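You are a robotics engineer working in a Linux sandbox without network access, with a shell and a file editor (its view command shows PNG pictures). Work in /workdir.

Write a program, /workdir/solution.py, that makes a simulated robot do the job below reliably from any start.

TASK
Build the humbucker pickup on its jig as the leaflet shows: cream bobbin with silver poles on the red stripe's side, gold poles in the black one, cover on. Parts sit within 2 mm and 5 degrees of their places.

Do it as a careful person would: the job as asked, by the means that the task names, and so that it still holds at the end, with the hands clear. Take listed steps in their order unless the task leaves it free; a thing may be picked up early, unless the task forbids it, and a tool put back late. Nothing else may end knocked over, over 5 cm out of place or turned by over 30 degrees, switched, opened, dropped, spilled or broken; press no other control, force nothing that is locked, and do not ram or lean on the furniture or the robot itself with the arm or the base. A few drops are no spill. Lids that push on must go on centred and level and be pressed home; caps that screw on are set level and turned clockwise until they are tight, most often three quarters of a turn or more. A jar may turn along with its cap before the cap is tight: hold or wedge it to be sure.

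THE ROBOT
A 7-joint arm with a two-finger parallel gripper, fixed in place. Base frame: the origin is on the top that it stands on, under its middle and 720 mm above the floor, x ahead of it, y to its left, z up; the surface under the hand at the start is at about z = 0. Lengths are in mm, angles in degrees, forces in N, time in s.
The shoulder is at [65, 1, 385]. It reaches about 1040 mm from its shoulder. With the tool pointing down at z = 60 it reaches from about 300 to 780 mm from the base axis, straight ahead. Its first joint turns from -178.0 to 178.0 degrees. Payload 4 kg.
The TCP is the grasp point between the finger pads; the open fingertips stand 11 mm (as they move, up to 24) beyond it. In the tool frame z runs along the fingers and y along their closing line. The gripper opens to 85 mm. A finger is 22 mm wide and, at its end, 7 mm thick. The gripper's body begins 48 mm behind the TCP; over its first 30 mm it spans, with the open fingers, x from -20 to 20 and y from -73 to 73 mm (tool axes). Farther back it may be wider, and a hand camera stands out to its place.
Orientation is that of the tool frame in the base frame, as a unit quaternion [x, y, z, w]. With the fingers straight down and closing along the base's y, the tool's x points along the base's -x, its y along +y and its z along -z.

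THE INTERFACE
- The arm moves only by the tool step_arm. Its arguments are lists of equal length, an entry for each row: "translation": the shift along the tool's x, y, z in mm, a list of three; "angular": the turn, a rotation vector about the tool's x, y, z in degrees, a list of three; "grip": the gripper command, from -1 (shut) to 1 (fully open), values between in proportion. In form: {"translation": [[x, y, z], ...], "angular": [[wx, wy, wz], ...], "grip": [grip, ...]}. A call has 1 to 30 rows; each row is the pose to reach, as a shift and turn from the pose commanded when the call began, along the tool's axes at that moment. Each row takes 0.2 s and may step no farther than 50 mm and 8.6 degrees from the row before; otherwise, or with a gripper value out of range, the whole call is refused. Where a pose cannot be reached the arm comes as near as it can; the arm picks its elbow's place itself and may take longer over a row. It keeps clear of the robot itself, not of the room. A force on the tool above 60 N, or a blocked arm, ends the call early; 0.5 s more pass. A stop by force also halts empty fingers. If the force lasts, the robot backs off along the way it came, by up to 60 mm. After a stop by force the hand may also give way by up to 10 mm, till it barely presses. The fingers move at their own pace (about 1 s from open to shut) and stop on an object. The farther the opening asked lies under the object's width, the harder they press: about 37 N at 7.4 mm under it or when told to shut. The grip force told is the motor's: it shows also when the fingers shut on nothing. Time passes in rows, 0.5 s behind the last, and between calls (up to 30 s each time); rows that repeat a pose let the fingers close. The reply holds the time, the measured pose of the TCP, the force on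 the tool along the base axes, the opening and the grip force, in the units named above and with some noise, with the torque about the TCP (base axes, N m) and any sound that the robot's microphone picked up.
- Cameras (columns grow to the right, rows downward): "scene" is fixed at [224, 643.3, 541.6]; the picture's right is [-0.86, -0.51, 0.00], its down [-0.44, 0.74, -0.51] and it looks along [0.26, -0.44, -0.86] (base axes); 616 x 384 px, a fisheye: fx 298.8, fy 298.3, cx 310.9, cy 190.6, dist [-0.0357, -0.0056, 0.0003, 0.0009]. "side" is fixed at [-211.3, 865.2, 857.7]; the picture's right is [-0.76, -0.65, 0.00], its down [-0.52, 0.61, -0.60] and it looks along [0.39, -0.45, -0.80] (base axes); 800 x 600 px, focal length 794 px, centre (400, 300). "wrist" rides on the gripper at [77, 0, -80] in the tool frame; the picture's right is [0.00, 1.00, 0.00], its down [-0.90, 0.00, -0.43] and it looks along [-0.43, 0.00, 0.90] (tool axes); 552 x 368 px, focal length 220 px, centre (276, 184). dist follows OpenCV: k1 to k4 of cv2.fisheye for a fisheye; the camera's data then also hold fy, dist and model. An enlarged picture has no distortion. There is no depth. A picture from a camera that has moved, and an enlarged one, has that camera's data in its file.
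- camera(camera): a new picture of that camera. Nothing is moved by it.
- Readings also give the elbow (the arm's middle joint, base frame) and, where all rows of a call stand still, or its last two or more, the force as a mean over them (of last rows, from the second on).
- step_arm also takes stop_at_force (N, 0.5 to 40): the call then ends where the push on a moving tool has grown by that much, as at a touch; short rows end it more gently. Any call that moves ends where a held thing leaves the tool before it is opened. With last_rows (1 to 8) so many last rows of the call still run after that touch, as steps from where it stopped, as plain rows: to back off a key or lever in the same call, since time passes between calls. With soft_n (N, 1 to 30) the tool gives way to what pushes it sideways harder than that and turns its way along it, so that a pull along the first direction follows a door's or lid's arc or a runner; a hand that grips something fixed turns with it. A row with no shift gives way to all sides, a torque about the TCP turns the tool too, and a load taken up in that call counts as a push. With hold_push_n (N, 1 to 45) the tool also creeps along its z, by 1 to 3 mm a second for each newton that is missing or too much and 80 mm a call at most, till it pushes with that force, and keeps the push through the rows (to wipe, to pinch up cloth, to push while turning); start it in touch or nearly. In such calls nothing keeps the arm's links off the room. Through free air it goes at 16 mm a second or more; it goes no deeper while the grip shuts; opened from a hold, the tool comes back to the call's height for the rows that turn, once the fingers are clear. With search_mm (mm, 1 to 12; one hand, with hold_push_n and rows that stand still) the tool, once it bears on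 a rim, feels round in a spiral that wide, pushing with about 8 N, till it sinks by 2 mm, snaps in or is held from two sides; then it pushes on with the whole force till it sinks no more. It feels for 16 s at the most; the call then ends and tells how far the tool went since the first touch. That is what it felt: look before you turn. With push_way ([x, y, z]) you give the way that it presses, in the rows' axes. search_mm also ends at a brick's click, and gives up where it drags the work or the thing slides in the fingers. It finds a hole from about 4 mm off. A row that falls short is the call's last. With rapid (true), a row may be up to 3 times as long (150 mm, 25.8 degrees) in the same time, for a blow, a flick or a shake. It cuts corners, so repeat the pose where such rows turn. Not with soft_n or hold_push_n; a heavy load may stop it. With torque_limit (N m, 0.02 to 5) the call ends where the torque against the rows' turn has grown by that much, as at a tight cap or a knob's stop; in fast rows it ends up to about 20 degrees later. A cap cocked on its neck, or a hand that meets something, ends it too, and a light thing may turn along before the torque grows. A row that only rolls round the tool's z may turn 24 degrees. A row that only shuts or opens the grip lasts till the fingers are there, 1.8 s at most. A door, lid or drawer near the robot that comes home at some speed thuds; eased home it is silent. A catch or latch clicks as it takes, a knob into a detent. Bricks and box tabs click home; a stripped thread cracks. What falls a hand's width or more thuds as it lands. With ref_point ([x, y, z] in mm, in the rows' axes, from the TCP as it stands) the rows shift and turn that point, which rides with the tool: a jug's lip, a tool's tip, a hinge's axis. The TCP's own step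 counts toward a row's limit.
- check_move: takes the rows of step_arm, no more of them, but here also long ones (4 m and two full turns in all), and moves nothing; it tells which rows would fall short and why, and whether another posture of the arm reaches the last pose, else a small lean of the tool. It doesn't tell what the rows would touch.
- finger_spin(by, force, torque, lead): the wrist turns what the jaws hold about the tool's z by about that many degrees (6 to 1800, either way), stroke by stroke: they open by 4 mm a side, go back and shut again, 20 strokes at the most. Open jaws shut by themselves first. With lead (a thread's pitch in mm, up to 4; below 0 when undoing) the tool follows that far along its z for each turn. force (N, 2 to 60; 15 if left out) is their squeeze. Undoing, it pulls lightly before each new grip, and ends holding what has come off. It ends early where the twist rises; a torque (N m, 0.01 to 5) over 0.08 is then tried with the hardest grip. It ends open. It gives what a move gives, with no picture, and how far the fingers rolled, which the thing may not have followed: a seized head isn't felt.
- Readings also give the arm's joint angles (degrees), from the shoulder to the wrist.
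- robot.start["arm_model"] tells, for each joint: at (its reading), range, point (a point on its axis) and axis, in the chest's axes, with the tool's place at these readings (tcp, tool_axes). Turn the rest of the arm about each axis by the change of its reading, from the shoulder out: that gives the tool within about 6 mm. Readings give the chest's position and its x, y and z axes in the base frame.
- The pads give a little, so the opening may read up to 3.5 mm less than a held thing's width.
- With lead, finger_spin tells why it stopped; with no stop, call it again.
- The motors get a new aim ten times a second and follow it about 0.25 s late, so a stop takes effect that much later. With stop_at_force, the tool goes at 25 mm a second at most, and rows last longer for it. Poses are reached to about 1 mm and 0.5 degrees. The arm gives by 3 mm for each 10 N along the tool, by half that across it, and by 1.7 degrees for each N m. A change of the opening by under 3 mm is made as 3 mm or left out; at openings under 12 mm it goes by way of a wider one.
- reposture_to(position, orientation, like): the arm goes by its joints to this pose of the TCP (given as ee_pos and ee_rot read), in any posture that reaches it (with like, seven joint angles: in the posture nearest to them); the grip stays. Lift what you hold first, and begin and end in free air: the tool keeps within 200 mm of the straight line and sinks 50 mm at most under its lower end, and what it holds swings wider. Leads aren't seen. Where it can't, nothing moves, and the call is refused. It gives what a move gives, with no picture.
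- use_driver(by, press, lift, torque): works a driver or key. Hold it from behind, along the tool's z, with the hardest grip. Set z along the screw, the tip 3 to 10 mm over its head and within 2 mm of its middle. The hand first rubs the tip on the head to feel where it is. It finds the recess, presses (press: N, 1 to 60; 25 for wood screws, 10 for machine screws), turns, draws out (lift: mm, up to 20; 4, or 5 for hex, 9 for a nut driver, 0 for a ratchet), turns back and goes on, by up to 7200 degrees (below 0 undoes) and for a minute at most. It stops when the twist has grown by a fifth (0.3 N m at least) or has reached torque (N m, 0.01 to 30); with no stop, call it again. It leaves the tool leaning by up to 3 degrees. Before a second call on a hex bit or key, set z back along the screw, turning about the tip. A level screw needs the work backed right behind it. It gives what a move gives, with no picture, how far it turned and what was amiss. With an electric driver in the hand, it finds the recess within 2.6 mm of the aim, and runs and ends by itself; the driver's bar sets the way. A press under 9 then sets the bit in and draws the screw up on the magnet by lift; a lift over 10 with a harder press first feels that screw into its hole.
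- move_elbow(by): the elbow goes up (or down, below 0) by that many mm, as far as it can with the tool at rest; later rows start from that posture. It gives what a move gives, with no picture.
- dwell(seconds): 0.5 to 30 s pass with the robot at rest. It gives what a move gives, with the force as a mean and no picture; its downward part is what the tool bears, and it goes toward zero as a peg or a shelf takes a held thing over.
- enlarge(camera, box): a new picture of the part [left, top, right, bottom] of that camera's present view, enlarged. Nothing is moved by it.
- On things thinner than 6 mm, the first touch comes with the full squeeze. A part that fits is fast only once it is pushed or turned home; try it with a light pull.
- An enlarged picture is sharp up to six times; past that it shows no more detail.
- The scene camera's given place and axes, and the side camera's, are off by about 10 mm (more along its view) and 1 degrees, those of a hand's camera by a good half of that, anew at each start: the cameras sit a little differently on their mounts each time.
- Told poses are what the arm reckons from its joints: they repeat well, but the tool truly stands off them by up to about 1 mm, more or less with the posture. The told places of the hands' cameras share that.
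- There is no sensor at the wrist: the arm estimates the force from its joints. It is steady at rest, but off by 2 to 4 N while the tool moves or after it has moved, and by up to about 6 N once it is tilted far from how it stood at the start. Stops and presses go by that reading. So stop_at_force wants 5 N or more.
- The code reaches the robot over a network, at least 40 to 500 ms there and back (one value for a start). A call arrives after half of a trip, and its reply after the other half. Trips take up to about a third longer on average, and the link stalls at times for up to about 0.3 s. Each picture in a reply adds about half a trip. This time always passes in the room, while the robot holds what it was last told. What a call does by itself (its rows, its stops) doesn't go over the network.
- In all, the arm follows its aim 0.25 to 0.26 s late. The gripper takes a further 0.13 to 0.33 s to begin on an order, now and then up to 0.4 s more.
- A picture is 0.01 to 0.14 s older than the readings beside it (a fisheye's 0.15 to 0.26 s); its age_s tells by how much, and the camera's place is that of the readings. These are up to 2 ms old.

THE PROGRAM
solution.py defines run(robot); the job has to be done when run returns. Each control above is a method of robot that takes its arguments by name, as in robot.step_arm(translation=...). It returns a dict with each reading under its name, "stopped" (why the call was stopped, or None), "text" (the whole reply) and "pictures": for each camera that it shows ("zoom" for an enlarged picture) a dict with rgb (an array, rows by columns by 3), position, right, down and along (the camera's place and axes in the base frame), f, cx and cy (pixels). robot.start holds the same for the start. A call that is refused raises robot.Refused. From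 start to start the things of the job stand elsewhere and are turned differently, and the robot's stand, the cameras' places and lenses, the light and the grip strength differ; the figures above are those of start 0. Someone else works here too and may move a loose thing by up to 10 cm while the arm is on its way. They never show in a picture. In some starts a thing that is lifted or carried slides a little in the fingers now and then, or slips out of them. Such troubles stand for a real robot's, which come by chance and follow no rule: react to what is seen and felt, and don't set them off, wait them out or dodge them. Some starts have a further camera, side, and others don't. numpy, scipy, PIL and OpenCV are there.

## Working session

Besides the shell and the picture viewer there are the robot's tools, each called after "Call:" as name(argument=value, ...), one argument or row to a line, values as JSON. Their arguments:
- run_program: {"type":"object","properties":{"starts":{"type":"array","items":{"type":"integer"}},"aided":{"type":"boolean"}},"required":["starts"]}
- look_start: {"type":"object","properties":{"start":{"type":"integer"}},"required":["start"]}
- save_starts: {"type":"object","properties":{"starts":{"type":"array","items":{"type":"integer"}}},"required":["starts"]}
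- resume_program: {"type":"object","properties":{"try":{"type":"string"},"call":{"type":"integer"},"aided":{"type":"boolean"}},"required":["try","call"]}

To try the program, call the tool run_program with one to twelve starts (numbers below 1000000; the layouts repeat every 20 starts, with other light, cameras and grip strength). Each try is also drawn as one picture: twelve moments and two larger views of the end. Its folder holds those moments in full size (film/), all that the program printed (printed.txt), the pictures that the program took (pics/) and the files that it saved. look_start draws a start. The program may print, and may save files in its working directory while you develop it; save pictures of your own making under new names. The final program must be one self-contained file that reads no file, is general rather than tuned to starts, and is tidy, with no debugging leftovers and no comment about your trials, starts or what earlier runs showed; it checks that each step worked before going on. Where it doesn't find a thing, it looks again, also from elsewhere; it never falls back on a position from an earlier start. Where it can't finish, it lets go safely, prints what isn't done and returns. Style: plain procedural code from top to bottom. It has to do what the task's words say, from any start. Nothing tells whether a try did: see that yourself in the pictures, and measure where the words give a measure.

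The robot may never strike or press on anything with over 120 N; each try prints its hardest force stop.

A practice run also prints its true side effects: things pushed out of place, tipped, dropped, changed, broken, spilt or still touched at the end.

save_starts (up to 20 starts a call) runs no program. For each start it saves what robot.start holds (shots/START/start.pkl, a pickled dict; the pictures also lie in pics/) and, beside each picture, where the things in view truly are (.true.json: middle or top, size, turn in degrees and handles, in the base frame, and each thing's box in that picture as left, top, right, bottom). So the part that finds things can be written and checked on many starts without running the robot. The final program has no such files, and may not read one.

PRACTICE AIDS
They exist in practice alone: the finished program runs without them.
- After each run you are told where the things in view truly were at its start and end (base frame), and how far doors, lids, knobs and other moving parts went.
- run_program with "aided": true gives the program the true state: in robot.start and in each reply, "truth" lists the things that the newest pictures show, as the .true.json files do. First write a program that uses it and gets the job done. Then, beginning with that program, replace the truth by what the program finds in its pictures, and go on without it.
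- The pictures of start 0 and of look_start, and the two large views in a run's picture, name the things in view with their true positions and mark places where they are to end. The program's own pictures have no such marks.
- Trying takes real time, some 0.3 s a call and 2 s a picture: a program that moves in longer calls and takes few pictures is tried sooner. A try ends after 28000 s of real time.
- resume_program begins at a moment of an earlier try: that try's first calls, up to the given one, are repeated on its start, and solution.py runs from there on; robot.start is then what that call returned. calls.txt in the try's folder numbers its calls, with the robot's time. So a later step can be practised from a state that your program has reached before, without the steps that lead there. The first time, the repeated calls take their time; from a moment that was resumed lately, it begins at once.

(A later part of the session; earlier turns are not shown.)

```bash
cd /workdir && cat src/2_outlines.py src/3_vision.py src/6_station.py
```

```text
# ---------------------------------------------------------------- outlines
# An outline has a row for each sample of an edge: its point and its direction.

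def segment(start, end, count):
    start, end = np.array(start, float), np.array(end, float)
    along = (np.arange(count) + 0.5)[:, None] / count
    return np.c_[start + along * (end - start), np.tile((end - start) / norm(end - start), (count, 1))]


def arc(x, y, z, radius, count, first=0, last=360):
    angle = np.radians(first + (np.arange(count) + 0.5) / count * (last - first))
    cos, sin = np.cos(angle), np.sin(angle)
    return np.c_[x + radius * cos, y + radius * sin, np.full(count, z), -sin, cos, np.zeros(count)]


def rectangle(x, y, z, length, width, corner, spacing):
    a, b = length / 2, width / 2
    sides = [((corner - a, -b), (a - corner, -b)), ((a, corner - b), (a, b - corner)),
             ((a - corner, b), (corner - a, b)), ((-a, b - corner), (-a, corner - b))]
    return np.vstack([segment((x + p[0], y + p[1], z), (x + q[0], y + q[1], z),
                              max(3, int(norm(np.subtract(p, q)) / spacing))) for p, q in sides])


def stadium(z, radius):
    return np.vstack([segment((-32.7 * s, -radius * s, z), (32.7 * s, -radius * s, z), 16) for s in (1, -1)]
                     + [arc(32.7 * s, 0, z, radius, 12, -90 * s, 180 - 90 * s) for s in (1, -1)])


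def faces_eye(rim, eye):
    """How squarely the upright wall under each sample of an anticlockwise rim faces the eye."""
    return (eye[0] - rim[:, 0]) * rim[:, 4] - (eye[1] - rim[:, 1]) * rim[:, 3]


def silhouette(rim, depth, eye):
    """A block's outline against its background: where a wall is in view, it is the wall's foot."""
    rim = rim.copy()
    rim[faces_eye(rim, eye) > 0, 2] -= depth
    return rim


JIG_RIM = rectangle(0, 0, JIG_BASE - 0.3, 150, 90, 4, 5)
JIG_STRIPE = rectangle(0, -37.1, JIG_BASE, 91.0, 9.5, 1, 2.5)
JIG_PLATFORM = rectangle(0, 0, JIG_TOP, 115.5, 29.3, 2, 5)
BOARD_RIM = rectangle(0, 0, BOARD_TOP, 520, 200, 4, 12)
RACK_RIM = rectangle(*RACK_AT, RACK_TOP, 140.3, 75, 5, 6)
PLATE_RIM = np.vstack(
    [segment((-40 * s, -22.9 * s, 0), (40 * s, -22.9 * s, 0), 16) for s in (1, -1)]
    + [segment((44.5 * s, a * s, 0), (44.5 * s, (a + 12) * s, 0), 5) for s in (1, -1) for a in (-19, 7)]
    + [arc(EAR_X * s, 0, 0, 5.3, 10, -90 * s, 180 - 90 * s) for s in (1, -1)]
    + [segment((x, y, 0), (x - np.sign(y) * 5, y, 0), 3)
       for x, y in ((46, -5.3), (51, 5.3), (-51, -5.3), (-46, 5.3))])
PLATE_HOLES = np.vstack([arc(EAR_X * s, 0, 0, 2.3, 12) for s in (1, -1)])
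BOBBIN_FACE = np.vstack([stadium(0, 10.5)] + [arc(PIN_X * s, 0, 0, 1.75, 8) for s in (1, -1)]
                        + [arc(x, 0, 0, 4.9, 16) for x in HOLES_X])
WINDING_FOOT = stadium(-12.6, 9.3)
COVER_RIM = rectangle(0, 0, 0, 91, 48.3, 4, 3.5)
COVER_HOLES = np.vstack([arc(x, y, 0, 5.2, 12) for x in HOLES_X for y in (-ROW_Y, ROW_Y)])
POLE_RADIUS, POLE_FACE, CHAMFER = 4.75, 4.05, 0.75
POLE_RING = arc(0, 0, 0, 1, 24)
POLE_HOLE = arc(0, 0, -4.9, 4.9, 32)
POLE_TOP = np.vstack([arc(0, 0, 0, POLE_FACE, 32), arc(0, 0, -CHAMFER, POLE_RADIUS, 32)])


def pole_outline(eye):
    """The edges of a chamfered cylinder that can be seen from the eye."""
    length = SIZE["pole"][2]
    outward = POLE_RING[:, :3]
    edges = []
    for end, up in ((0.0, 1.0), (-length, -1.0)):
        axis = np.array([0, 0, up])
        bevel = (outward + axis) / np.sqrt(2)
        for radius, z, face in ((POLE_FACE, end, axis), (POLE_RADIUS, end - up * CHAMFER, outward)):
            points = outward * radius + [0, 0, z]
            seen = np.maximum(((eye - points) * bevel).sum(1), ((eye - points) * face).sum(1)) > 0
            edges.append(np.c_[points, POLE_RING[:, 3:]][seen])
    spread = np.degrees(np.arccos(POLE_RADIUS / max(norm(eye[:2]), POLE_RADIUS)))
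    return np.vstack(edges + [pole_lines(eye, (-spread, spread), 14)])


def pole_lines(eye, angles, count):
    """Lines along a pole's side, at these angles from where it faces the eye."""
    angles = np.arctan2(eye[1], eye[0]) + np.radians(np.repeat(angles, count))
    lines = np.zeros((len(angles), 6))
    lines[:, 0], lines[:, 1], lines[:, 5] = POLE_RADIUS * np.cos(angles), POLE_RADIUS * np.sin(angles), 1
    lines[:, 2] = np.resize(np.linspace(-1.7, 1.7 - SIZE["pole"][2], count), len(angles))
    return lines


def outline(shape, eye):
    """The edges to look for from this eye, both in the shape's own frame.

    A shape is a name, or a list of names with their poses."""
    if isinstance(shape, list):
        return np.vstack([transformed(pose, outline(piece, apply(inv(pose), eye))) for piece, pose in shape])
    if shape == "streaks":
        return pole_lines(eye, (-45, -22, 0, 22, 45), 8)
    if shape == "pole top":
        return POLE_TOP
    if shape == "hole":
        return POLE_HOLE
    if shape == "pole":
        return pole_outline(eye)
    if shape == "bobbin":
        return np.vstack([BOBBIN_FACE, WINDING_FOOT[faces_eye(WINDING_FOOT, eye) > 0.18 * eye[2]]])
    if shape == "plate":
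        return np.vstack([silhouette(PLATE_RIM, 2.8, eye), PLATE_HOLES])
    if shape == "cover":
        return np.vstack([silhouette(COVER_RIM, 15.7, eye), COVER_HOLES])
    if shape == "board":
        return np.vstack([BOARD_RIM, silhouette(RACK_RIM, RACK_TOP - BOARD_TOP, eye)])
    base = np.vstack([silhouette(JIG_RIM, JIG_BASE - BOARD_TOP - 0.5, eye), JIG_STRIPE])
    return np.vstack([base, JIG_PLATFORM]) if shape == "bare jig" else base


def transformed(pose, edges):
    return np.c_[apply(pose, edges[:, :3]), edges[:, 3:] @ pose[:3, :3].T]


# ---------------------------------------------------------------- pictures

def make_view(picture, mount=np.eye(4), tool=None, opening=None):
    """A picture with its camera's pose; mount corrects the told pose, tool places the fingers."""
    told = shift(*picture["position"])
    axes = np.array([picture["right"], picture["down"], picture["along"]], float).T
    told[:3, :3] = Rotation.from_matrix(axes).as_matrix()
    rgb = np.asarray(picture["rgb"], np.float32)
    logs = np.log(cv2.GaussianBlur(rgb, (0, 0), 0.8) + 25)
    mixing = np.array([[0.33, 0.33, 0.33], [0.7, 0, -0.7], [-0.6, 1.2, -0.6]], np.float32)
    return SimpleNamespace(
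        rgb=rgb, tones=logs @ mixing.T, told=told, pose=told @ mount, tool=tool, opening=opening,
        focal=np.array([picture["f"], picture.get("fy", picture["f"])]),
        centre=np.array([picture["cx"], picture["cy"]]) - 0.5,
        fisheye=picture["dist"] if picture.get("model") == "fisheye" else None)


def to_pixels(view, points):
    """Where points given in the camera's frame lie in the picture."""
    flat = points[..., :2] / np.maximum(points[..., 2:], 1.0)
    if view.fisheye is not None:
        radius = np.maximum(norm(flat, axis=-1, keepdims=True), 1e-9)
        angle = np.arctan(radius)
        flat = flat / radius * angle * np.polyval([*view.fisheye[::-1], 1], angle ** 2)
    return view.centre + view.focal * flat


def sample(image, pixels, border=cv2.BORDER_REPLICATE):
    grid = np.clip(pixels, -1e4, 1e4).astype(np.float32).reshape(len(pixels), -1, 2)
    values = cv2.remap(image, grid, None, cv2.INTER_LINEAR, borderMode=border)
    return values.reshape(*pixels.shape[:-1], -1)


def tip_reach(opening):
    """How far the fingertips stand beyond the TCP."""
    return float(np.interp(opening, [10, 21, 46, 65, 85], [24.2, 24.0, 21.5, 17.7, 11.0]))


@lru_cache
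def finger_boxes(opening):
    """The fingers and the gripper's body, as pairs of corners in the tool's frame."""
    tip, y = tip_reach(opening), opening / 2
    one = [((-11, y, tip - 38), (11, y + 7, tip)),
           ((-11, y + 7, tip - 38), (11, y + 13, tip - 13)),
           ((-14, y, tip - 62), (14, y + 30, tip - 36))]
    other = [((low[0], -high[1], low[2]), (high[0], -low[1], high[2])) for low, high in one]
    return np.array(one + other + [((-20, -52 - y / 2, -80), (20, 52 + y / 2, -42))], float)


def in_sight(view, points):
    """Which of these points (base frame) lie in the picture and are not hidden by the hand."""
    pixels = to_pixels(view, apply(inv(view.pose), points))
    seen = ((pixels > 3) & (pixels < np.array(view.rgb.shape[1::-1]) - 4)).all(-1)
    if view.tool is not None:
        into = inv(view.tool)
        eye, boxes = apply(into, view.pose[:3, 3]), finger_boxes(view.opening)
        rays = apply(into, points)[..., None, :] - eye + 1e-9
        a, b = (boxes[:, 0] - 0.7 - eye) / rays, (boxes[:, 1] + 0.7 - eye) / rays
        seen &= (np.maximum(np.minimum(a, b).max(-1), 0) > np.minimum(np.maximum(a, b).min(-1), 1)).all(-1)
    return seen


def colour_at(view, points):
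    """The median colour of those of the points that are in sight, or None."""
    points = points[in_sight(view, points)]
    if len(points) < 3:
        return None
    return np.median(sample(view.rgb, to_pixels(view, apply(inv(view.pose), points))), axis=0)


# ---------------------------------------------------------------- fitting an outline

def visible_edges(view, shape, pose, hidden=None):
    """The shape's edges that this view can show, in the shape's frame, and their share of all."""
    eye = apply(inv(pose), view.pose[:3, 3])
    edges = outline(shape, eye)
    rays = edges[:, :3] - eye
    endwise = np.abs((rays * edges[:, 3:]).sum(1)) / norm(rays, axis=1) > 0.97
    points = apply(pose, edges[:, :3])
    keep = in_sight(view, points) & ~endwise
    if hidden is not None:
        keep &= ~hidden(view.pose[:3, 3], points)
    return edges[keep], keep.mean()


def edge_profiles(view, edges, offsets):
    """The picture's contrast across and along each edge (camera frame) at these offsets in pixels."""
    pixels = to_pixels(view, edges[:, :3])
    along = to_pixels(view, edges[:, :3] + 0.01 * edges[:, 3:]) - pixels
    along /= np.maximum(norm(along, axis=1, keepdims=True), 1e-9)
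    across = along[:, ::-1] * [1, -1]
    grid = pixels[:, None] + offsets[:, None] * across[:, None]

    def tones(sideways, lengthways):
        return sample(view.tones, grid + (sideways * across + lengthways * along)[:, None])

    a, b, c, d = tones(0.8, 1), tones(0.8, -1), tones(-0.8, 1), tones(-0.8, -1)
    return pixels, across, norm(a + b - c - d, axis=2) / 2, 0.8 * norm(a + c - b - d, axis=2) / 2


def nearest_edges(view, edges, reach):
    """For each edge sample: the likeliest picture edge within reach, its normal and a weight."""
    span = max(1.5, reach * view.focal[0] / np.median(edges[:, 2]))
    offsets = np.linspace(-span, span, 2 * int(min(np.ceil(span * 1.5), 20)) + 1)
    pixels, across, crosswise, lengthwise = edge_profiles(view, edges, offsets)
    contrast = np.maximum(crosswise - lengthwise, 0)
    before, here, after = contrast[:, :-2], contrast[:, 1:-1], contrast[:, 2:]
    merit = np.sqrt(here) * (here >= before) * (here >= after) * np.exp(-(offsets[1:-1] / span) ** 2)
    best = np.arange(len(edges)), merit.argmax(1)
    bend = np.minimum(before[best] - 2 * here[best] + after[best], -1e-6)
    fraction = np.clip((before[best] - after[best]) / (2 * bend), -0.5, 0.5)
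    found = offsets[1:-1][best[1]] + fraction * (offsets[1] - offsets[0])
    weight = here[best] ** 2 / (here[best] ** 2 + 0.03 ** 2) * (merit[best] > 0)
    return pixels + found[:, None] * across, across, weight


def support(shape, pose, views, hidden=None):
    """How well the pictures bear out the outline, in all its directions: 0 for chance, 1 at best."""
    scores = []
    for view in views:
        edges, share = visible_edges(view, shape, pose, hidden)
        if share < 0.35:
            continue
        edges = transformed(inv(view.pose) @ pose, edges)
        slack = max(0.7, 0.25 * view.focal[0] / np.median(edges[:, 2]))
        _, across, *contrasts = edge_profiles(view, edges, np.array([-slack, 0, slack]))
        crosswise, lengthwise = np.square(contrasts).mean(2)
        agreement = (crosswise - lengthwise) / (crosswise + lengthwise + 0.04 ** 2)
        alike = np.abs(across @ across.T) > 0.8
        scores.append((agreement.mean() + (alike @ agreement / np.maximum(alike.sum(1), 1)).min()) / 2)
    return float(np.mean(scores)) if scores else 0.0


def fit(shape, guess, views, spread, reaches, frame=None, hidden=None):
    """The pose near this guess that lays the shape's outline on the pictures' edges, and its support.

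    spread holds the expected shifts along and turns about the axes of frame (the guess's own);
    reaches tells, round by round, how far from the outline an edge is looked for."""
    frame = guess if frame is None else frame
    local = inv(frame) @ guess
    steps = np.diag(spread)[np.array(spread) > 0]
    change = np.zeros(len(steps))
    for reach in reaches:
        poses = np.array([frame @ from_vector(nudged @ steps) @ local
                          for nudged in [change, *(change + 0.01 * np.eye(len(steps)))]])
        errors, slopes, weights = [], [], []
        for view in views:
            edges, _ = visible_edges(view, shape, poses[0], hidden)
            if len(edges) < 8:
                continue
            seen_at = inv(view.pose) @ poses
            targets, across, weight = nearest_edges(view, transformed(seen_at[0], edges), reach)
            points = edges[:, :3] @ seen_at[:, :3, :3].transpose(0, 2, 1) + seen_at[:, None, :3, 3]
            misses = ((to_pixels(view, points) - targets) * across).sum(2) * points[0, :, 2] / view.focal[0]
            errors.append(misses[0])
            slopes.append((misses[1:] - misses[0]).T / 0.01)
            weights.append(weight)
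        if not errors:
            break
        errors, slopes, weights = np.concatenate(errors), np.vstack(slopes), np.concatenate(weights)
        step = np.zeros(len(steps))
        for width in (reach, 0.7 * reach, 0.5 * reach, 0.5 * reach):
            trust = weights / (1 + ((errors + slopes @ step) / width) ** 2) ** 2 / (0.3 + 0.5 * reach) ** 2
            step = -np.linalg.solve(slopes.T @ (trust[:, None] * slopes) + np.eye(len(steps)),
                                    slopes.T @ (trust * errors) + change)
        change = change + step
    pose = frame @ from_vector(change @ steps) @ local
    return pose, support(shape, pose, views, hidden)


def best_fit(shape, guesses, views, spread, reaches, frame=None, hidden=None):
    """The fit from the first guess, unless another guess leads to a clearly better one."""
    best = fit(shape, guesses[0], views, spread, reaches, frame, hidden)
    to_beat = best[1] + 0.12
    for guess in guesses[1:]:
        if to_beat > 0.8:
            break
        other = fit(shape, guess, views, spread, reaches, frame, hidden)
        if other[1] > to_beat:
            best, to_beat = other, other[1]
    return best


# ---------------------------------------------------------------- searching a plane

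def plan_grid(frame, half_size, step, z):
    """A level grid of points (base frame) round the origin of frame."""
    x, y = (np.arange(-int(half / step), int(half / step) + 1) * step for half in half_size)
    grid = apply(frame, np.stack([*np.meshgrid(x, y), np.zeros((len(y), len(x)))], axis=-1))
    grid[..., 2] = z
    return grid


def plan_view(view, image, grid):
    """The image as it would look from above if all of it lay at the grid's height."""
    local = apply(inv(view.pose), grid)
    ratio = norm(grid[0, 1] - grid[0, 0]) * view.focal[0] / max(np.median(local[..., 2]), 50)
    if ratio > 1.3:
        image = cv2.GaussianBlur(image, (0, 0), 0.4 * ratio)
    seen = cv2.resize(in_sight(view, grid[::4, ::4]).astype(np.float32), grid.shape[1::-1]) > 0.99
    return sample(image, to_pixels(view, local)), seen


def edge_field(view, grid):
    """Edge strength times the doubled direction of the gradient, as complex numbers on the grid."""
    tones, seen = plan_view(view, view.tones, grid)
    slope = (cv2.Sobel(tones, cv2.CV_32F, 1, 0) + 1j * cv2.Sobel(tones, cv2.CV_32F, 0, 1)) / 4
    field = (slope ** 2).sum(2)
    return field / (np.abs(field) + 0.06 ** 2) * seen, seen


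def softened(field, sigma):
    return cv2.GaussianBlur(field.real, (0, 0), sigma) + 1j * cv2.GaussianBlur(field.imag, (0, 0), sigma)


def match(field, edges, step, yaws):
    """For each grid point, the best agreement of the outline with the field, and the yaw for it."""
    radius = int(norm(edges[:, :2], axis=1).max() / step) + 2
    size = [cv2.getOptimalDFTSize(n + radius) for n in np.maximum(field.shape, radius + 2)]
    spectrum = np.fft.fft2(field.astype(np.complex64), size)
    best, best_yaw = np.full(field.shape, -1.0), np.zeros(field.shape)
    for yaw in yaws:
        turned = transformed(turn(z=yaw), edges)
        cells = np.round(-turned[:, :2] / step).astype(int)
        kernel = np.zeros(size, np.complex64)
        np.add.at(kernel, (cells[:, 1], cells[:, 0]), -(turned[:, 3] - 1j * turned[:, 4]) ** 2 / len(edges))
        score = np.fft.ifft2(spectrum * np.fft.fft2(kernel)).real[:field.shape[0], :field.shape[1]]
        best_yaw[score > best] = yaw
        best = np.maximum(best, score)
    return best, best_yaw


def peaks(score, spacing, least, most):
    """The highest grid points, at least spacing cells apart."""
    score, found = score.astype(np.float32), []
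    while len(found) < most and score.max() > least:
        row, column = np.unravel_index(score.argmax(), score.shape)
        found.append((row, column))
        cv2.circle(score, (int(column), int(row)), int(spacing), -1, -1)
    return found


# ---------------------------------------------------------------- the jig, the board, the leaflet

STRIPE_POINTS = segment((-35, -37.1, JIG_BASE), (35, -37.1, JIG_BASE), 9)[:, :3]


def redness(view, jig):
    colour = colour_at(view, apply(jig, STRIPE_POINTS))
    return 0.0 if colour is None else (colour[0] - 2 * colour[1] + colour[2]) / (colour.sum() + 20)


def jig_candidates(view, frame, half_size, step):
    """Scores and poses of jig-like rectangles with a red stripe, the best first."""
    grid = plan_grid(frame, half_size, step, JIG_BASE)
    field = softened(edge_field(view, grid)[0], 0.8)
    score, yaws = match(field, np.vstack([JIG_RIM, JIG_STRIPE[::2], JIG_PLATFORM]), step, range(0, 360, 4))
    found = []
    for index in peaks(score, 8 / step, 0.15, 15):
        jig = shift(*grid[index][:2]) @ turn(z=yaw_of(frame) + yaws[index])
        red = max(redness(view, jig @ shift(y=y)) for y in (-4, 0, 4))
        if red > 0.15:
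            found.append((score[index] + min(red, 0.35), jig))
    return sorted(found, key=lambda candidate: -candidate[0])


def jig_guesses(cell):
    """Where the jig may be: from the first pictures, then from the hand's camera all round."""
    found = [candidate for picture in cell.robot.start["pictures"].values()
             for candidate in jig_candidates(make_view(picture), shift(250), (550, 750), 2.5)[:2]]
    for _, jig in sorted(found, key=lambda candidate: -candidate[0])[:3]:
        yield jig
    bearing = to_polar(cell.aim)[1]
    for target in sorted(range(-120, 121, 40), key=lambda option: abs(option - bearing)):
        swing_to(cell, target)
        frame = shift(*cell.aim[:2, 3]) @ turn(z=target)
        view = snap(cell, corners_of(frame, (250, 400)))
        for _, jig in jig_candidates(view, frame, (330, 450), 2.0)[:1]:
            yield jig


def find_leaflet(view, board):
    """The pose of the middle of the leaflet's front foot: the edge where wood turns to paper."""
    paper = np.log(view.rgb[..., 2] + 25)
    best = 0.0, board @ shift(0, 140)
    for yaw in np.arange(-20, 20.1, 0.5):
        frame = board @ shift(0, 180) @ turn(z=yaw)
        grid = plan_grid(frame, (400, 70), 2.0, 0.0)
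        plan, seen = plan_view(view, paper, grid)
        step = np.clip(plan[3:, :, 0] - plan[:-3, :, 0], 0, 0.4) * seen[3:] * seen[:-3]
        score = cv2.blur(step, (LEAFLET_WIDTH // 2, 2), borderType=cv2.BORDER_CONSTANT)
        row, column = np.unravel_index(score.argmax(), score.shape)
        if score[row, column] > max(best[0], 0.15):
            best = score[row, column], shift(*grid[row + 1, column]) @ turn(z=yaw_of(frame))
    return best[1]


def jig_in_view(view, guess):
    """The jig's pose in the frame of a camera whose own place is known only roughly."""
    results = []
    for _, jig in jig_candidates(view, guess, (115, 90), 1.2)[:2]:
        ray = apply(jig, (0, 0, JIG_BASE)) - view.pose[:3, 3]
        results += [fit("bare jig", shift(*ray / norm(ray) * depth) @ jig, [view], (6, 6, 10, 1.5, 1.5, 3),
                        (7, 5, 3, 2, 1.5, 1)) for depth in (0, -10, 10)]
    jig, quality = max(results, key=lambda result: result[1], default=(guess, 0))
    if quality < 0.5:
        raise Trouble("the jig is not clear in a picture")
    return inv(view.pose) @ jig


def calibrate(cell, views):
    """Finds the camera's true seat on the hand, and the jig, from views all round the jig."""
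    corners = corners_of(shift(z=JIG_BASE), (75, 45))
    rays = [apply(jig_in_view(view, cell.jig), corners) for view in views]

    def poses(change):
        return cell.mount @ from_vector(change), cell.jig @ shift(*change[6:8]) @ turn(z=change[8])

    def misses(change):
        mount, jig = poses(change)
        seen = [apply(inv(view.told @ mount) @ jig, corners) for view in views]
        off = [(a / a[:, 2:] - b / b[:, 2:])[:, :2] * b[:, 2:] for a, b in zip(seen, rays)]
        return np.r_[np.ravel(off), change[:6] / (6, 6, 8, 0.6, 0.6, 0.6)]

    result = least_squares(misses, np.zeros(9))
    if np.abs(result.fun[:-6]).max() > 3.5:
        raise Trouble("the views of the jig do not agree")
    cell.mount, cell.jig = poses(result.x)
    for view in views:
        view.pose = view.told @ cell.mount


def find_station(cell):
    """Finds the jig, the board and the leaflet, and calibrates the hand's camera on the jig."""
    set_opening(cell, FULL_OPENING)
    for guess in jig_guesses(cell):
        swing_to(cell, to_polar(guess)[1])
        try:
            yaw = yaw_of(guess)
            overview = look(cell, guess @ shift(0, 45), (300, 165), guess[:3, 1] * 10 + (0, 0, 400),
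                            (yaw - 90, yaw + 90))
            seen = jig_candidates(overview, guess, (150, 120), 1.5)
            if not seen or seen[0][0] < 0.6:
                continue
            cell.jig = seen[0][1]
            cell.board = cell.jig @ shift(*np.negative(JIG_AT))
            cell.leaflet = find_leaflet(overview, cell.board)
            bearing = to_polar(cell.jig)[1]
            side = np.sign(to_polar(cell.aim)[5])
            views = [look(cell, cell.jig @ shift(z=JIG_BASE), (90, 60), (0, 0, 185),
                          [bearing + side * (yaw + more) for more in (0, -20, 20)]) for yaw in (120, 40, -40, -120)]
            views += look_twice(cell, cell.jig @ shift(z=JIG_BASE), (90, 60), 240, 0.7)
            calibrate(cell, views + [overview])
            cell.board = fit("board", cell.jig @ shift(*np.negative(JIG_AT)), [overview],
                             (10, 10, 0, 0, 0, 3), (8, 5, 3, 2, 1.5))[0]
            cell.leaflet = find_leaflet(overview, cell.board)
            return
        except Trouble:
            cell.jig = cell.board = cell.leaflet = None
    raise Trouble("the jig was not found")


def new_cell(robot):
    """All that is known of the workplace."""
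    cell = SimpleNamespace(robot=robot, opening=FULL_OPENING, readings=1, mount=np.eye(4),
                           lens=make_view(robot.start["pictures"]["wrist"]),
                           jig=None, board=None, leaflet=None, loose=[], built=[], held=None,
                           surveys=0, looked_at=[], mishaps=[], doubt=None)
    note(cell, robot.start)
    cell.aim = cell.tool
    return cell
```

```bash
cd /workdir && cat dev_common.py dev_job.py dev_drop.py lg.sh jd.py ed.py
```

```text
# ================================================================ dev hooks
import pickle, time, traceback
np.set_printoptions(precision=2, suppress=True, linewidth=200)
def log(*a):
    with open('log.txt', 'a') as f: print(*a, file=f)
def P(pose): return f"{pose[:3,3].round(1)} yaw {yaw_of(pose):.1f} tilt {tilt_of(pose):.1f}"
def pack(view):
    return dict(rgb=view.rgb.astype(np.uint8), told=view.told, pose=view.pose, tool=view.tool, opening=view.opening, focal=view.focal, centre=view.centre)
_send = send
def send(cell, poses, **options):
    s = _send(cell, poses, **options); r = cell.reading
    log(f"   send n{len(poses)} t{r['clock']} {P(poses[-1])} err {(cell.tool[:3,3]-poses[-1][:3,3]).round(1)} F{r['force']} w{r['grip_width']} q{[round(a) for a in r['joint angles']]}", options or '', s or '')
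    return s
_arm_can = arm_can
def arm_can(cell, poses):
    stride = int(np.ceil(len(poses) / 28))
    try: t = cell.robot.check_move(**as_rows(cell, poses[::-stride][::-1]))["text"]
    except cell.robot.Refused as e: t = f'fall short: refused {e}'
    if 'fall short' in t: log('   CHECK', P(poses[-1]), t[:260])
    return 'fall short' not in t

# ---- dev: log of the whole job
SHOTS = []; EVENTS = []; CTX = []
def truth_near(cell, name, point):
    best = None
    for t in cell.reading.get('truth', []) or []:
        if all(w in t['name'] for w in name.split()) and 'centre' in t:
            d = np.subtract(point, t['centre'])
            if best is None or norm(d) < norm(best[0]): best = d, t
    return '' if best is None else f" | off truth {best[0].round(1)} yaw {best[1].get('yaw')} tilt {best[1].get('tilt')}"
def PP(cell, part):
    return f"{part.name} q{part.quality:.2f} {P(part.pose @ turn(y=-90 * (part.shape == 'pole' and tilt_of(part.pose) > 45)))}{' LYING' * int(tilt_of(part.pose) > 45)}" + truth_near(cell, part.name, middle_of(part.shape, part.pose))
_snap = snap
def snap(cell, corners):
    v = _snap(cell, corners); v.index = len(SHOTS)
    SHOTS.append(dict(pack(v), ctx=list(CTX), truth=cell.reading.get('truth')))
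    log(f"   snap #{v.index} {CTX[-1:]} f{v.focal[0]:.0f}")
    return v
_fit = fit
def fit(shape, guess, views, spread, reaches, frame=None, hidden=None):
    pose, q = _fit(shape, guess, views, spread, reaches, frame, hidden)
    if CTX and CTX[-1] in LOGGED_FITS:
        log(f"     fit {shape if isinstance(shape, str) else 'assembly'} #{[v.index for v in views]} q{q:.2f} moved {to_vector(inv(guess) @ pose)}")
        EVENTS.append(dict(ctx=CTX[-1], shape=shape, guess=guess, pose=pose, q=q, views=[v.index for v in views]))
    return pose, q
LOGGED_FITS = {'confirm', 'measure_in_hand', 'fit_jig', 'seen_at_seat'}
def traced(name, after=None):
    f = globals().get(name)
    if f is None: return
    def g(cell, *a, **k):
        CTX.append(name); t0 = time.process_time()
        log(f"{' ' * (len(CTX) - 1)}> {name} t{cell.reading['clock']}", *[x.name if hasattr(x, 'name') else x for x in a if hasattr(x, 'name') or isinstance(x, str)])
        try:
            r = f(cell, *a, **k)
        except Trouble as e:
            log(f"{' ' * (len(CTX) - 1)}! {name}: {e}"); raise
        finally:
            CTX.pop()
        if after: after(cell, r, *a)
        if time.process_time() - t0 > 3: log(f"{' ' * len(CTX)}  ({name} cpu {time.process_time() - t0:.0f})")
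        return r
    globals()[name] = g
def show_loose(cell, *_):
    for p in sorted(cell.loose, key=lambda p: p.name): log('    loose', PP(cell, p))
traced('find_station', lambda c, r: log('station', P(c.jig), '| board', P(inv(c.jig) @ c.board), '| leaflet', P(inv(c.jig) @ c.leaflet), '| mount', to_vector(c.mount), truth_near(c, 'jig', apply(c.jig, (0, 0, 24)))))
traced('inspect', show_loose)
traced('lower_in', lambda c, r, plan, seat: log('    lowered', r, '', 'play', plan.play, 'off', (inv(seat) @ c.tool @ c.held.in_hand)[:3, 3]))
traced('confirm', lambda c, r, p: log('    confirmed', PP(c, p)))
traced('measure_in_hand', lambda c, r: log('    in hand', r, to_vector(c.held.in_hand @ turn(x=180)), PP(c, c.held)))
traced('fit_jig', lambda c, r, *_: log('    jig', r, P(c.jig), truth_near(c, 'jig', apply(c.jig, (0, 0, 24)))))
traced('seen_at_seat', lambda c, r, s, *_: log('    at seat', None if r is None else f'{to_vector(inv(seat_of(c, s)) @ r.pose)} ' + PP(c, r)))
for _name in 'survey pick insert set_down try_step clear_up let_go look_closely look_for examine look_at_jig press_home'.split(): traced(_name)
_travel = travel
def travel(cell, plans):
    plan = _travel(cell, plans)
    extra = {k: (round(float(v), 1) if not isinstance(v, (bool, np.bool_)) else v) for k, v in vars(plan).items() if np.ndim(v) == 0}
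    if CTX[-1:] != ['inspect'] and CTX[-1:] != ['find_station']: log('    plan', extra, 'goal', P(plan.goal))
    return plan
_new_cell = new_cell
def new_cell(robot):
    global CELL
    CELL = _new_cell(robot); return CELL
_run = run
def run(robot):
    try: _run(robot)
    except Exception: log(traceback.format_exc()); print('CRASH')
    c = CELL
    log('END t', c.reading['clock'], 'cpu', round(time.process_time()), 'built', len(c.built), 'shots', len(SHOTS))
    pickle.dump(dict(shots=SHOTS, events=EVENTS, jig=c.jig, board=c.board, leaflet=c.leaflet, mount=c.mount), open('job.pkl', 'wb'))

# ---- dev: let go of parts on the way, to practise the recovery
DROPPED = set(); RNG = None
_insert2 = insert
def insert(cell, step):
    global RNG
    if RNG is None: RNG = np.random.default_rng(int(abs(cell.jig[0, 3]) * 1000))
    if step not in DROPPED and RNG.random() < DROP_SHARE[step.shape]:
        DROPPED.add(step)
        plans = placings(cell, cell.held, cell.held.in_hand, seat_of(cell, step))
        rows = route(cell, plans[0].stop) if plans else None
        if rows:
            rows = [cell.aim] * 2 + rows + [rows[-1]] * 3
            k = int(RNG.integers(1, len(rows) - 2))
            if k > 17: send(cell, rows[:k - 5]); rows = rows[k - 5:]; k = 5
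            args = as_rows(cell, rows[:k + 3]); w = SIZE[step.shape][1]
            args['grip'][k:] = [2 * (w + 4) / 85 - 1] * 3
            note(cell, cell.robot.step_arm(**args)); cell.aim, cell.readings = cell.tool, 1
            send(cell, [cell.aim] * 5)
            log('DROP', step.name, 'at', P(inv(cell.board) @ cell.tool), 'w', cell.reading['grip_width'])
            raise Trouble('test drop')
    DROPPED.add(step)
    return _insert2(cell, step)
DROP_SHARE = dict(plate=0.8, bobbin=0.8, pole=0.8, cover=0.8)
#!/bin/bash
# lg.sh run [pattern]: short log
grep -v "^   send\|snap #\|     fit \|cpu [0-9]*)" /workdir/runs/$1/log.txt | cut -c1-${W:-200}
import pickle,glob,sys,numpy as np,cv2
import lib as L
from data import unpack,overlay,sheet
from types import SimpleNamespace
def job(name):
    d=pickle.load(open(glob.glob(f'/workdir/runs/{name}*/job.pkl')[0],'rb')); return d
def V(d,i): return unpack(d['shots'][i])
def show(d,idx,out='a.png',cols=2,scale=1,fits=True):
    ims=[]
    for i in idx:
        v=V(d,i); ev=[e for e in d['events'] if i in e['views']] if fits else []
        best={}
        for e in ev:
            k=(e['ctx'],str(e['shape'])[:8],tuple((e['guess'][:2,3]/8).round()) if e['ctx']!='measure_in_hand' else 0)
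            if k not in best or e['q']>best[k]['q']: best[k]=e
        im=overlay(v,[(e['shape'],e['pose']) for e in best.values()],scale)
        cv2.putText(im,f"#{i} {d['shots'][i]['ctx'][-1]} "+' '.join(f"{e['q']:.2f}" for e in best.values()),(4,14),0,.45,(255,255,0),1)
        ims.append(im)
    sheet(ims,cols,out)
if __name__=='__main__':
    show(job(sys.argv[1]),[int(a) for a in sys.argv[3:]],cols=int(sys.argv[2]))
def sub(f,a,b):
    f='/workdir/src/'+[n for n in sorted(__import__('os').listdir('/workdir/src')) if n.startswith(str(f))][0] if isinstance(f,int) else f
    s=open(f).read(); assert s.count(a)==1,(f,s.count(a),a); open(f,'w').write(s.replace(a,b))
def func(f,name,new):
    import re,os
    f='/workdir/src/'+[n for n in sorted(os.listdir('/workdir/src')) if n.startswith(str(f))][0]
    s=open(f).read(); m=re.search(r'^def '+name+r'\(.*?(?=^\S(?<![\)\]])|\Z)',s[0:],re.S|re.M) 
    i=re.search(r'^def '+name+r'\(',s,re.M).start()
    m=re.compile(r'\n\n\n(?=\S)|\n*\Z').search(s,i); j=m.start()
    if new.strip(): s=s[:i]+new.strip('\n')+s[j:]
    else: s=s[:i]+s[m.end():]
    open(f,'w').write(s)
```

```bash
cd /workdir && ls runs | tail -8; W=170 ./lg.sh 019_start302 | grep -n "loose cover\|DROP\|^ *! " | cut -c1-170 | head -60
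```

```text
018_start208
018_start209
018_start210
018_start211
019_start301
019_start302
019_start304
019_start310
7:    loose cover q0.91 [ 216.8 -618.6   25. ] yaw 149.2 tilt 0.0 | off truth [-1.2  0.4  0. ] yaw -31.0 tilt 0
22:DROP baseplate at [148.1 -51.   71. ] yaw -179.7 tilt 0.1 w 37.7
23:! try_step: test drop
31:    loose cover q0.91 [ 216.8 -618.6   25. ] yaw 149.2 tilt 0.0 | off truth [-1.2  0.4  0. ] yaw -31.0 tilt 0
72:DROP cream bobbin at [ -0.4 -21.9  86.9] yaw -179.9 tilt 0.3 w 13.3
73:! try_step: test drop
91:DROP black bobbin at [11.3  9.2 90.1] yaw 172.7 tilt 0.4 w 13.3
92:! try_step: test drop
109:    loose cover q0.91 [ 216.8 -618.6   25. ] yaw 149.2 tilt 0.0 | off truth [-1.2  0.4  0. ] yaw -31.0 tilt 0
151:DROP silver pole at [-43.6 -12.7  95.3] yaw 166.2 tilt 0.1 w 0.0
152:! try_step: test drop
180:    loose cover q0.91 [ 216.8 -618.6   25. ] yaw 149.2 tilt 0.0 | off truth [-1.2  0.4  0. ] yaw -31.0 tilt 0
189:    loose cover q0.91 [ 216.8 -618.6   25. ] yaw 149.2 tilt 0.0 | off truth [-1.2  0.4  0. ] yaw -31.0 tilt 0
190:    loose cover q0.54 [ 104.3 -419.1   21.1] yaw 135.9 tilt 3.5 | off truth [-113.8  200.4   -3.9] yaw -31.0 tilt 0
201: ! pick: no free way was found
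202:! try_step: no free way was found
228: ! pick: no free way was found
229:! try_step: no free way was found
276:DROP silver pole at [-230.6 -139.1   95. ] yaw -165.2 tilt 0.2 w 0.0
277:! try_step: test drop
283:    loose cover q0.91 [ 216.8 -618.6   25. ] yaw 149.2 tilt 0.0 | off truth [-1.2  0.4  0. ] yaw -31.0 tilt 0
284:    loose cover q0.54 [ 104.3 -419.1   21.1] yaw 135.9 tilt 3.5 | off truth [-113.8  200.4   -3.9] yaw -31.0 tilt 0
312: ! pick: no free way was found
313:! try_step: no free way was found
353:    loose cover q0.91 [ 216.8 -618.6   25. ] yaw 149.2 tilt 0.0 | off truth [-1.2  0.4  0. ] yaw -31.0 tilt 0
354:    loose cover q0.54 [ 104.3 -419.1   21.1] yaw 135.9 tilt 3.5 | off truth [-113.8  200.4   -3.9] yaw -31.0 tilt 0
366:DROP silver pole at [91.7 14.9 95.4] yaw 127.2 tilt 0.0 w 0.0
367:! try_step: test drop
373:    loose cover q0.91 [ 216.8 -618.6   25. ] yaw 149.2 tilt 0.0 | off truth [-1.2  0.4  0. ] yaw -31.0 tilt 0
374:    loose cover q0.54 [ 104.3 -419.1   21.1] yaw 135.9 tilt 3.5 | off truth [-113.8  200.4   -3.9] yaw -31.0 tilt 0
404:    loose cover q0.91 [ 216.8 -618.6   25. ] yaw 149.2 tilt 0.0 | off truth [-1.2  0.4  0. ] yaw -31.0 tilt 0
405:    loose cover q0.54 [ 104.3 -419.1   21.1] yaw 135.9 tilt 3.5 | off truth [-113.8  200.4   -3.9] yaw -31.0 tilt 0
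427:    loose cover q0.91 [ 216.8 -618.6   25. ] yaw 149.2 tilt 0.0 | off truth [-1.2  0.4  0. ] yaw -31.0 tilt 0
428:    loose cover q0.54 [ 104.3 -419.1   21.1] yaw 135.9 tilt 3.5 | off truth [-113.8  200.4   -3.9] yaw -31.0 tilt 0
439:DROP silver pole at [158.9  52.5  96. ] yaw 82.5 tilt 0.1 w 0.0
440:! try_step: test drop
446:    loose cover q0.91 [ 216.8 -618.6   25. ] yaw 149.2 tilt 0.0 | off truth [-1.2  0.4  0. ] yaw -31.0 tilt 0
447:    loose cover q0.54 [ 104.3 -419.1   21.1] yaw 135.9 tilt 3.5 | off truth [-113.8  200.4   -3.9] yaw -31.0 tilt 0
459: ! insert: a move was stopped: stopped in row 9: the held thing left the tool; the commanded pose is now the measured one
460:! try_step: a move was stopped: stopped in row 9: the held thing left the tool; the commanded pose is now the measured one
466:    loose cover q0.91 [ 216.8 -618.6   25. ] yaw 149.2 tilt 0.0 | off truth [-1.2  0.4  0. ] yaw -31.0 tilt 0
467:    loose cover q0.54 [ 104.3 -419.1   21.1] yaw 135.9 tilt 3.5 | off truth [-113.8  200.4   -3.9] yaw -31.0 tilt 0
536:DROP gold pole at [-10.1   0.9  95.9] yaw -179.7 tilt 0.1 w 0.0
537:! try_step: test drop
567:DROP gold pole at [-139.6    6.1  103.4] yaw 105.1 tilt 0.2 w 0.0
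568:! try_step: test drop
574:    loose cover q0.91 [ 216.8 -618.6   25. ] yaw 149.2 tilt 0.0 | off truth [-1.2  0.4  0. ] yaw -31.0 tilt 0
575:    loose cover q0.54 [ 104.3 -419.1   21.1] yaw 135.9 tilt 3.5 | off truth [-113.8  200.4   -3.9] yaw -31.0 tilt 0
601:DROP gold pole at [-83.2 -31.9 108.1] yaw -171.0 tilt 0.1 w 0.0
602:! try_step: test drop
608:    loose cover q0.91 [ 216.8 -618.6   25. ] yaw 149.2 tilt 0.0 | off truth [-1.2  0.4  0. ] yaw -31.0 tilt 0
609:    loose cover q0.54 [ 104.3 -419.1   21.1] yaw 135.9 tilt 3.5 | off truth [-113.8  200.4   -3.9] yaw -31.0 tilt 0
656:DROP cover at [-77.6  16.9  88.6] yaw -174.9 tilt 0.1 w 40.3
657:! try_step: test drop
663:    loose cover q0.90 [ 160.7 -531.    31. ] yaw 146.2 tilt 7.9 | off truth [-1.1  0.7  0. ] yaw -34.0 tilt 7
```

```bash
cd /workdir && W=190 ./lg.sh 019_start310 | head -80
```

```text
> find_station t0.0
station [ 420.5 -179.7    0. ] yaw -179.9 tilt 0.0 | board [ 0.4 10.1  0. ] yaw -0.2 tilt 0.0 | leaflet [ 43.5 180.6   0. ] yaw 3.3 tilt 0.0 | mount [ 1.01  0.38 -2.63  0.35 -0.55 -0.36]  | 
> survey t42.3
 > inspect t42.3
   CHECK [ 66.5 -73.8 360. ] yaw -90.1 tilt 0.0 would fall short: row 15, 17, 18, 19, 20, 21, 22 (row 15: the arm would meet the robot's body; short by 5.0 mm and 0.0 degrees; no clear postu
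    loose baseplate q0.91 [ 255.1 -130.    21.1] yaw 179.9 tilt 0.0 | off truth [ 0.1 -0.  -5.4] yaw -180.0 tilt 0
    loose black bobbin q0.93 [ 255.2 -255.3   23.2] yaw 180.0 tilt 0.0 | off truth [ 0.2 -0.3  0.1] yaw -180.0 tilt 0
    loose cover q0.90 [ 618.2 -284.9   25. ] yaw -144.4 tilt 0.0 | off truth [0.2 0.1 0. ] yaw 36.0 tilt 0
    loose cream bobbin q0.94 [ 255.3 -195.5   23.2] yaw -179.7 tilt 0.0 | off truth [ 0.3 -0.5  0.1] yaw -180.0 tilt 0
    loose gold pole q0.81 [380.3 -79.8  19.5] yaw 179.9 tilt 0.0 | off truth [ 0.3  0.2 -0.1] yaw -151.0 tilt 0
    loose gold pole q0.79 [341.4 -53.7  19.3] yaw 179.9 tilt 0.0 | off truth [ 0.4  0.3 -0.3] yaw 93.0 tilt 0
    loose gold pole q0.76 [ 602.4 -201.6   28. ] yaw 179.9 tilt 0.0 | off truth [ 0.4  0.4 -0.6] yaw 168.0 tilt 0
    loose gold pole q0.67 [ 648.5 -158.9   32. ] yaw 179.9 tilt 0.0 | off truth [-0.5  0.1 -0.5] yaw 180.0 tilt 0
    loose silver pole q0.63 [654.  -29.9  18.8] yaw 179.9 tilt 0.0 | off truth [-0.   0.1 -0.8] yaw -16.0 tilt 0
    loose silver pole q0.49 [558.8 -92.9  27.8] yaw 179.9 tilt 0.0 | off truth [-0.2  0.1 -0.7] yaw -112.0 tilt 0
    loose silver pole q0.47 [477.4 -78.8  19.2] yaw 179.9 tilt 0.0 | off truth [ 0.4  0.2 -0.4] yaw -98.0 tilt 0
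    loose silver pole q0.43 [ 689.  -266.2   19.1] yaw 179.9 tilt 0.0 | off truth [ 0.  -0.2 -0.5] yaw 177.0 tilt 0
> try_step t77.4 baseplate
 > pick t77.4 baseplate baseplate
    plan {'cost': 1.4, 'regrasp': False, 'span': 45.8, 'opening': 55.8} goal [ 258.1 -130.    36.4] yaw -0.1 tilt 8.0
  > confirm t105.1 baseplate
    confirmed baseplate q0.91 [ 255.1 -130.2   21.1] yaw 180.0 tilt 0.0 | off truth [ 0.1 -0.2 -5.4] yaw -180.0 tilt 0
DROP baseplate at [ -3.7 -10.1  70.7] yaw 180.0 tilt 8.1 w 38.1
! try_step: test drop
> clear_up t120.9 baseplate
 > let_go t120.9
 > examine t124.9 plate
  > look_at_jig t127.2
    plan {'cost': 0.0} goal [ 496.9 -133.2  125. ] yaw -89.9 tilt 0.0
    plan {'cost': 0.0} goal [ 343.9 -133.4  125. ] yaw -89.9 tilt 0.0
   > fit_jig t134.5
    jig True [ 420.5 -179.7    0. ] yaw -180.0 tilt 0.0  | off truth [0.5 0.3 0. ] yaw 180.0 tilt 0
  > seen_at_seat t134.5 baseplate
    at seat None
 > look_for t134.5 baseplate
  > look_closely t134.5 plate
   > inspect t134.5
    loose baseplate q0.80 [ 390.8 -161.6   32.9] yaw -4.7 tilt 25.0 | off truth [-0.2 -2.3 -4.5] yaw 175.0 tilt 24
    loose black bobbin q0.93 [ 255.2 -255.3   23.2] yaw 180.0 tilt 0.0 | off truth [ 0.2 -0.3  0.1] yaw 180.0 tilt 0
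    loose cover q0.90 [ 618.2 -284.9   25. ] yaw -144.4 tilt 0.0 | off truth [0.2 0.1 0. ] yaw 36.0 tilt 0
    loose cream bobbin q0.94 [ 255.3 -195.5   23.2] yaw -179.7 tilt 0.0 | off truth [ 0.3 -0.5  0.1] yaw 180.0 tilt 0
    loose gold pole q0.81 [380.3 -79.8  19.5] yaw 179.9 tilt 0.0 | off truth [ 0.3  0.2 -0.1] yaw -151.0 tilt 0
    loose gold pole q0.79 [341.4 -53.7  19.3] yaw 179.9 tilt 0.0 | off truth [ 0.4  0.3 -0.3] yaw 93.0 tilt 0
    loose gold pole q0.76 [ 602.4 -201.6   28. ] yaw 179.9 tilt 0.0 | off truth [ 0.4  0.4 -0.6] yaw 168.0 tilt 0
    loose gold pole q0.67 [ 648.5 -158.9   32. ] yaw 179.9 tilt 0.0 | off truth [-0.5  0.1 -0.5] yaw 180.0 tilt 0
    loose silver pole q0.63 [654.  -29.9  18.8] yaw 179.9 tilt 0.0 | off truth [-0.   0.1 -0.8] yaw -16.0 tilt 0
    loose silver pole q0.49 [558.8 -92.9  27.8] yaw 179.9 tilt 0.0 | off truth [-0.2  0.1 -0.7] yaw -113.0 tilt 0
    loose silver pole q0.47 [477.4 -78.8  19.2] yaw 179.9 tilt 0.0 | off truth [ 0.4  0.2 -0.4] yaw -98.0 tilt 0
    loose silver pole q0.43 [ 689.  -266.2   19.1] yaw 179.9 tilt 0.0 | off truth [ 0.  -0.2 -0.5] yaw 177.0 tilt 0
> try_step t139.2 baseplate
 > pick t139.2 baseplate baseplate
    plan {'cost': 4.1, 'regrasp': False, 'span': 45.8, 'opening': 60.8} goal [ 367.3 -153.2   50.8] yaw -4.7 tilt 20.0
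  > confirm t156.5 baseplate
    confirmed baseplate q0.80 [ 391.1 -161.6   32.9] yaw -4.6 tilt 25.0 | off truth [ 0.  -2.3 -4.5] yaw 175.0 tilt 24
 > set_down t165.6
  > measure_in_hand t165.6
    in hand True [ 27.84  -1.59  19.62  -0.49 -11.43  -0.07] baseplate q0.80 [ 394.7 -162.2   56.1] yaw -8.3 tilt 22.9 | off truth [-1.6 -1.7 -2.3] yaw 171.0 tilt 24
 ! set_down: no free way was found
! try_step: no free way was found
> clear_up t165.6 baseplate
 > fit_jig t165.6
    jig False [ 420.5 -179.7    0. ] yaw -180.0 tilt 0.0  | off truth [  5.5   7.3 -17. ] yaw 175.0 tilt 14
 > look_at_jig t165.6
    plan {'cost': 0.0} goal [ 344.  -133.3  125. ] yaw -90.0 tilt 0.0
    plan {'cost': 0.0} goal [ 497.  -133.2  125. ] yaw -90.0 tilt 0.0
  > fit_jig t176.4
    jig False [ 420.5 -179.7    0. ] yaw -180.0 tilt 0.0  | off truth [ 9.5 17.3  0. ] yaw -177.0 tilt 0
    plan {'cost': 1.1} goal [ 436.1 -169.8  244.6] yaw -90.6 tilt 12.0
    plan {'cost': 0.0} goal [ 484.7 -146.   125. ] yaw -86.5 tilt 0.0
    plan {'cost': 0.0} goal [ 332.  -155.4  125. ] yaw -86.5 tilt 0.0
  > fit_jig t188.3
    jig True [ 411.5 -197.1    0. ] yaw -176.8 tilt 0.0  | off truth [ 0.5 -0.1  0. ] yaw -177.0 tilt 0
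 > set_down t188.3
  > measure_in_hand t188.3
    in hand True [ 28.53  -1.18  27.97  -0.42 -20.47  -0.44] baseplate q0.80 [ 335.9 -183.3   97. ] yaw -86.1 tilt 20.4 | off truth [ 1.8  1.2 -6.4] yaw 95.0 tilt 19
 ! set_down: no free way was found
! clear_up: no free way was found
> clear_up t188.3 baseplate
 > fit_jig t188.3
    jig True [ 411.5 -196.8    0. ] yaw -176.6 tilt 0.0  | off truth [0.5 0.2 0. ] yaw -177.0 tilt 0
```

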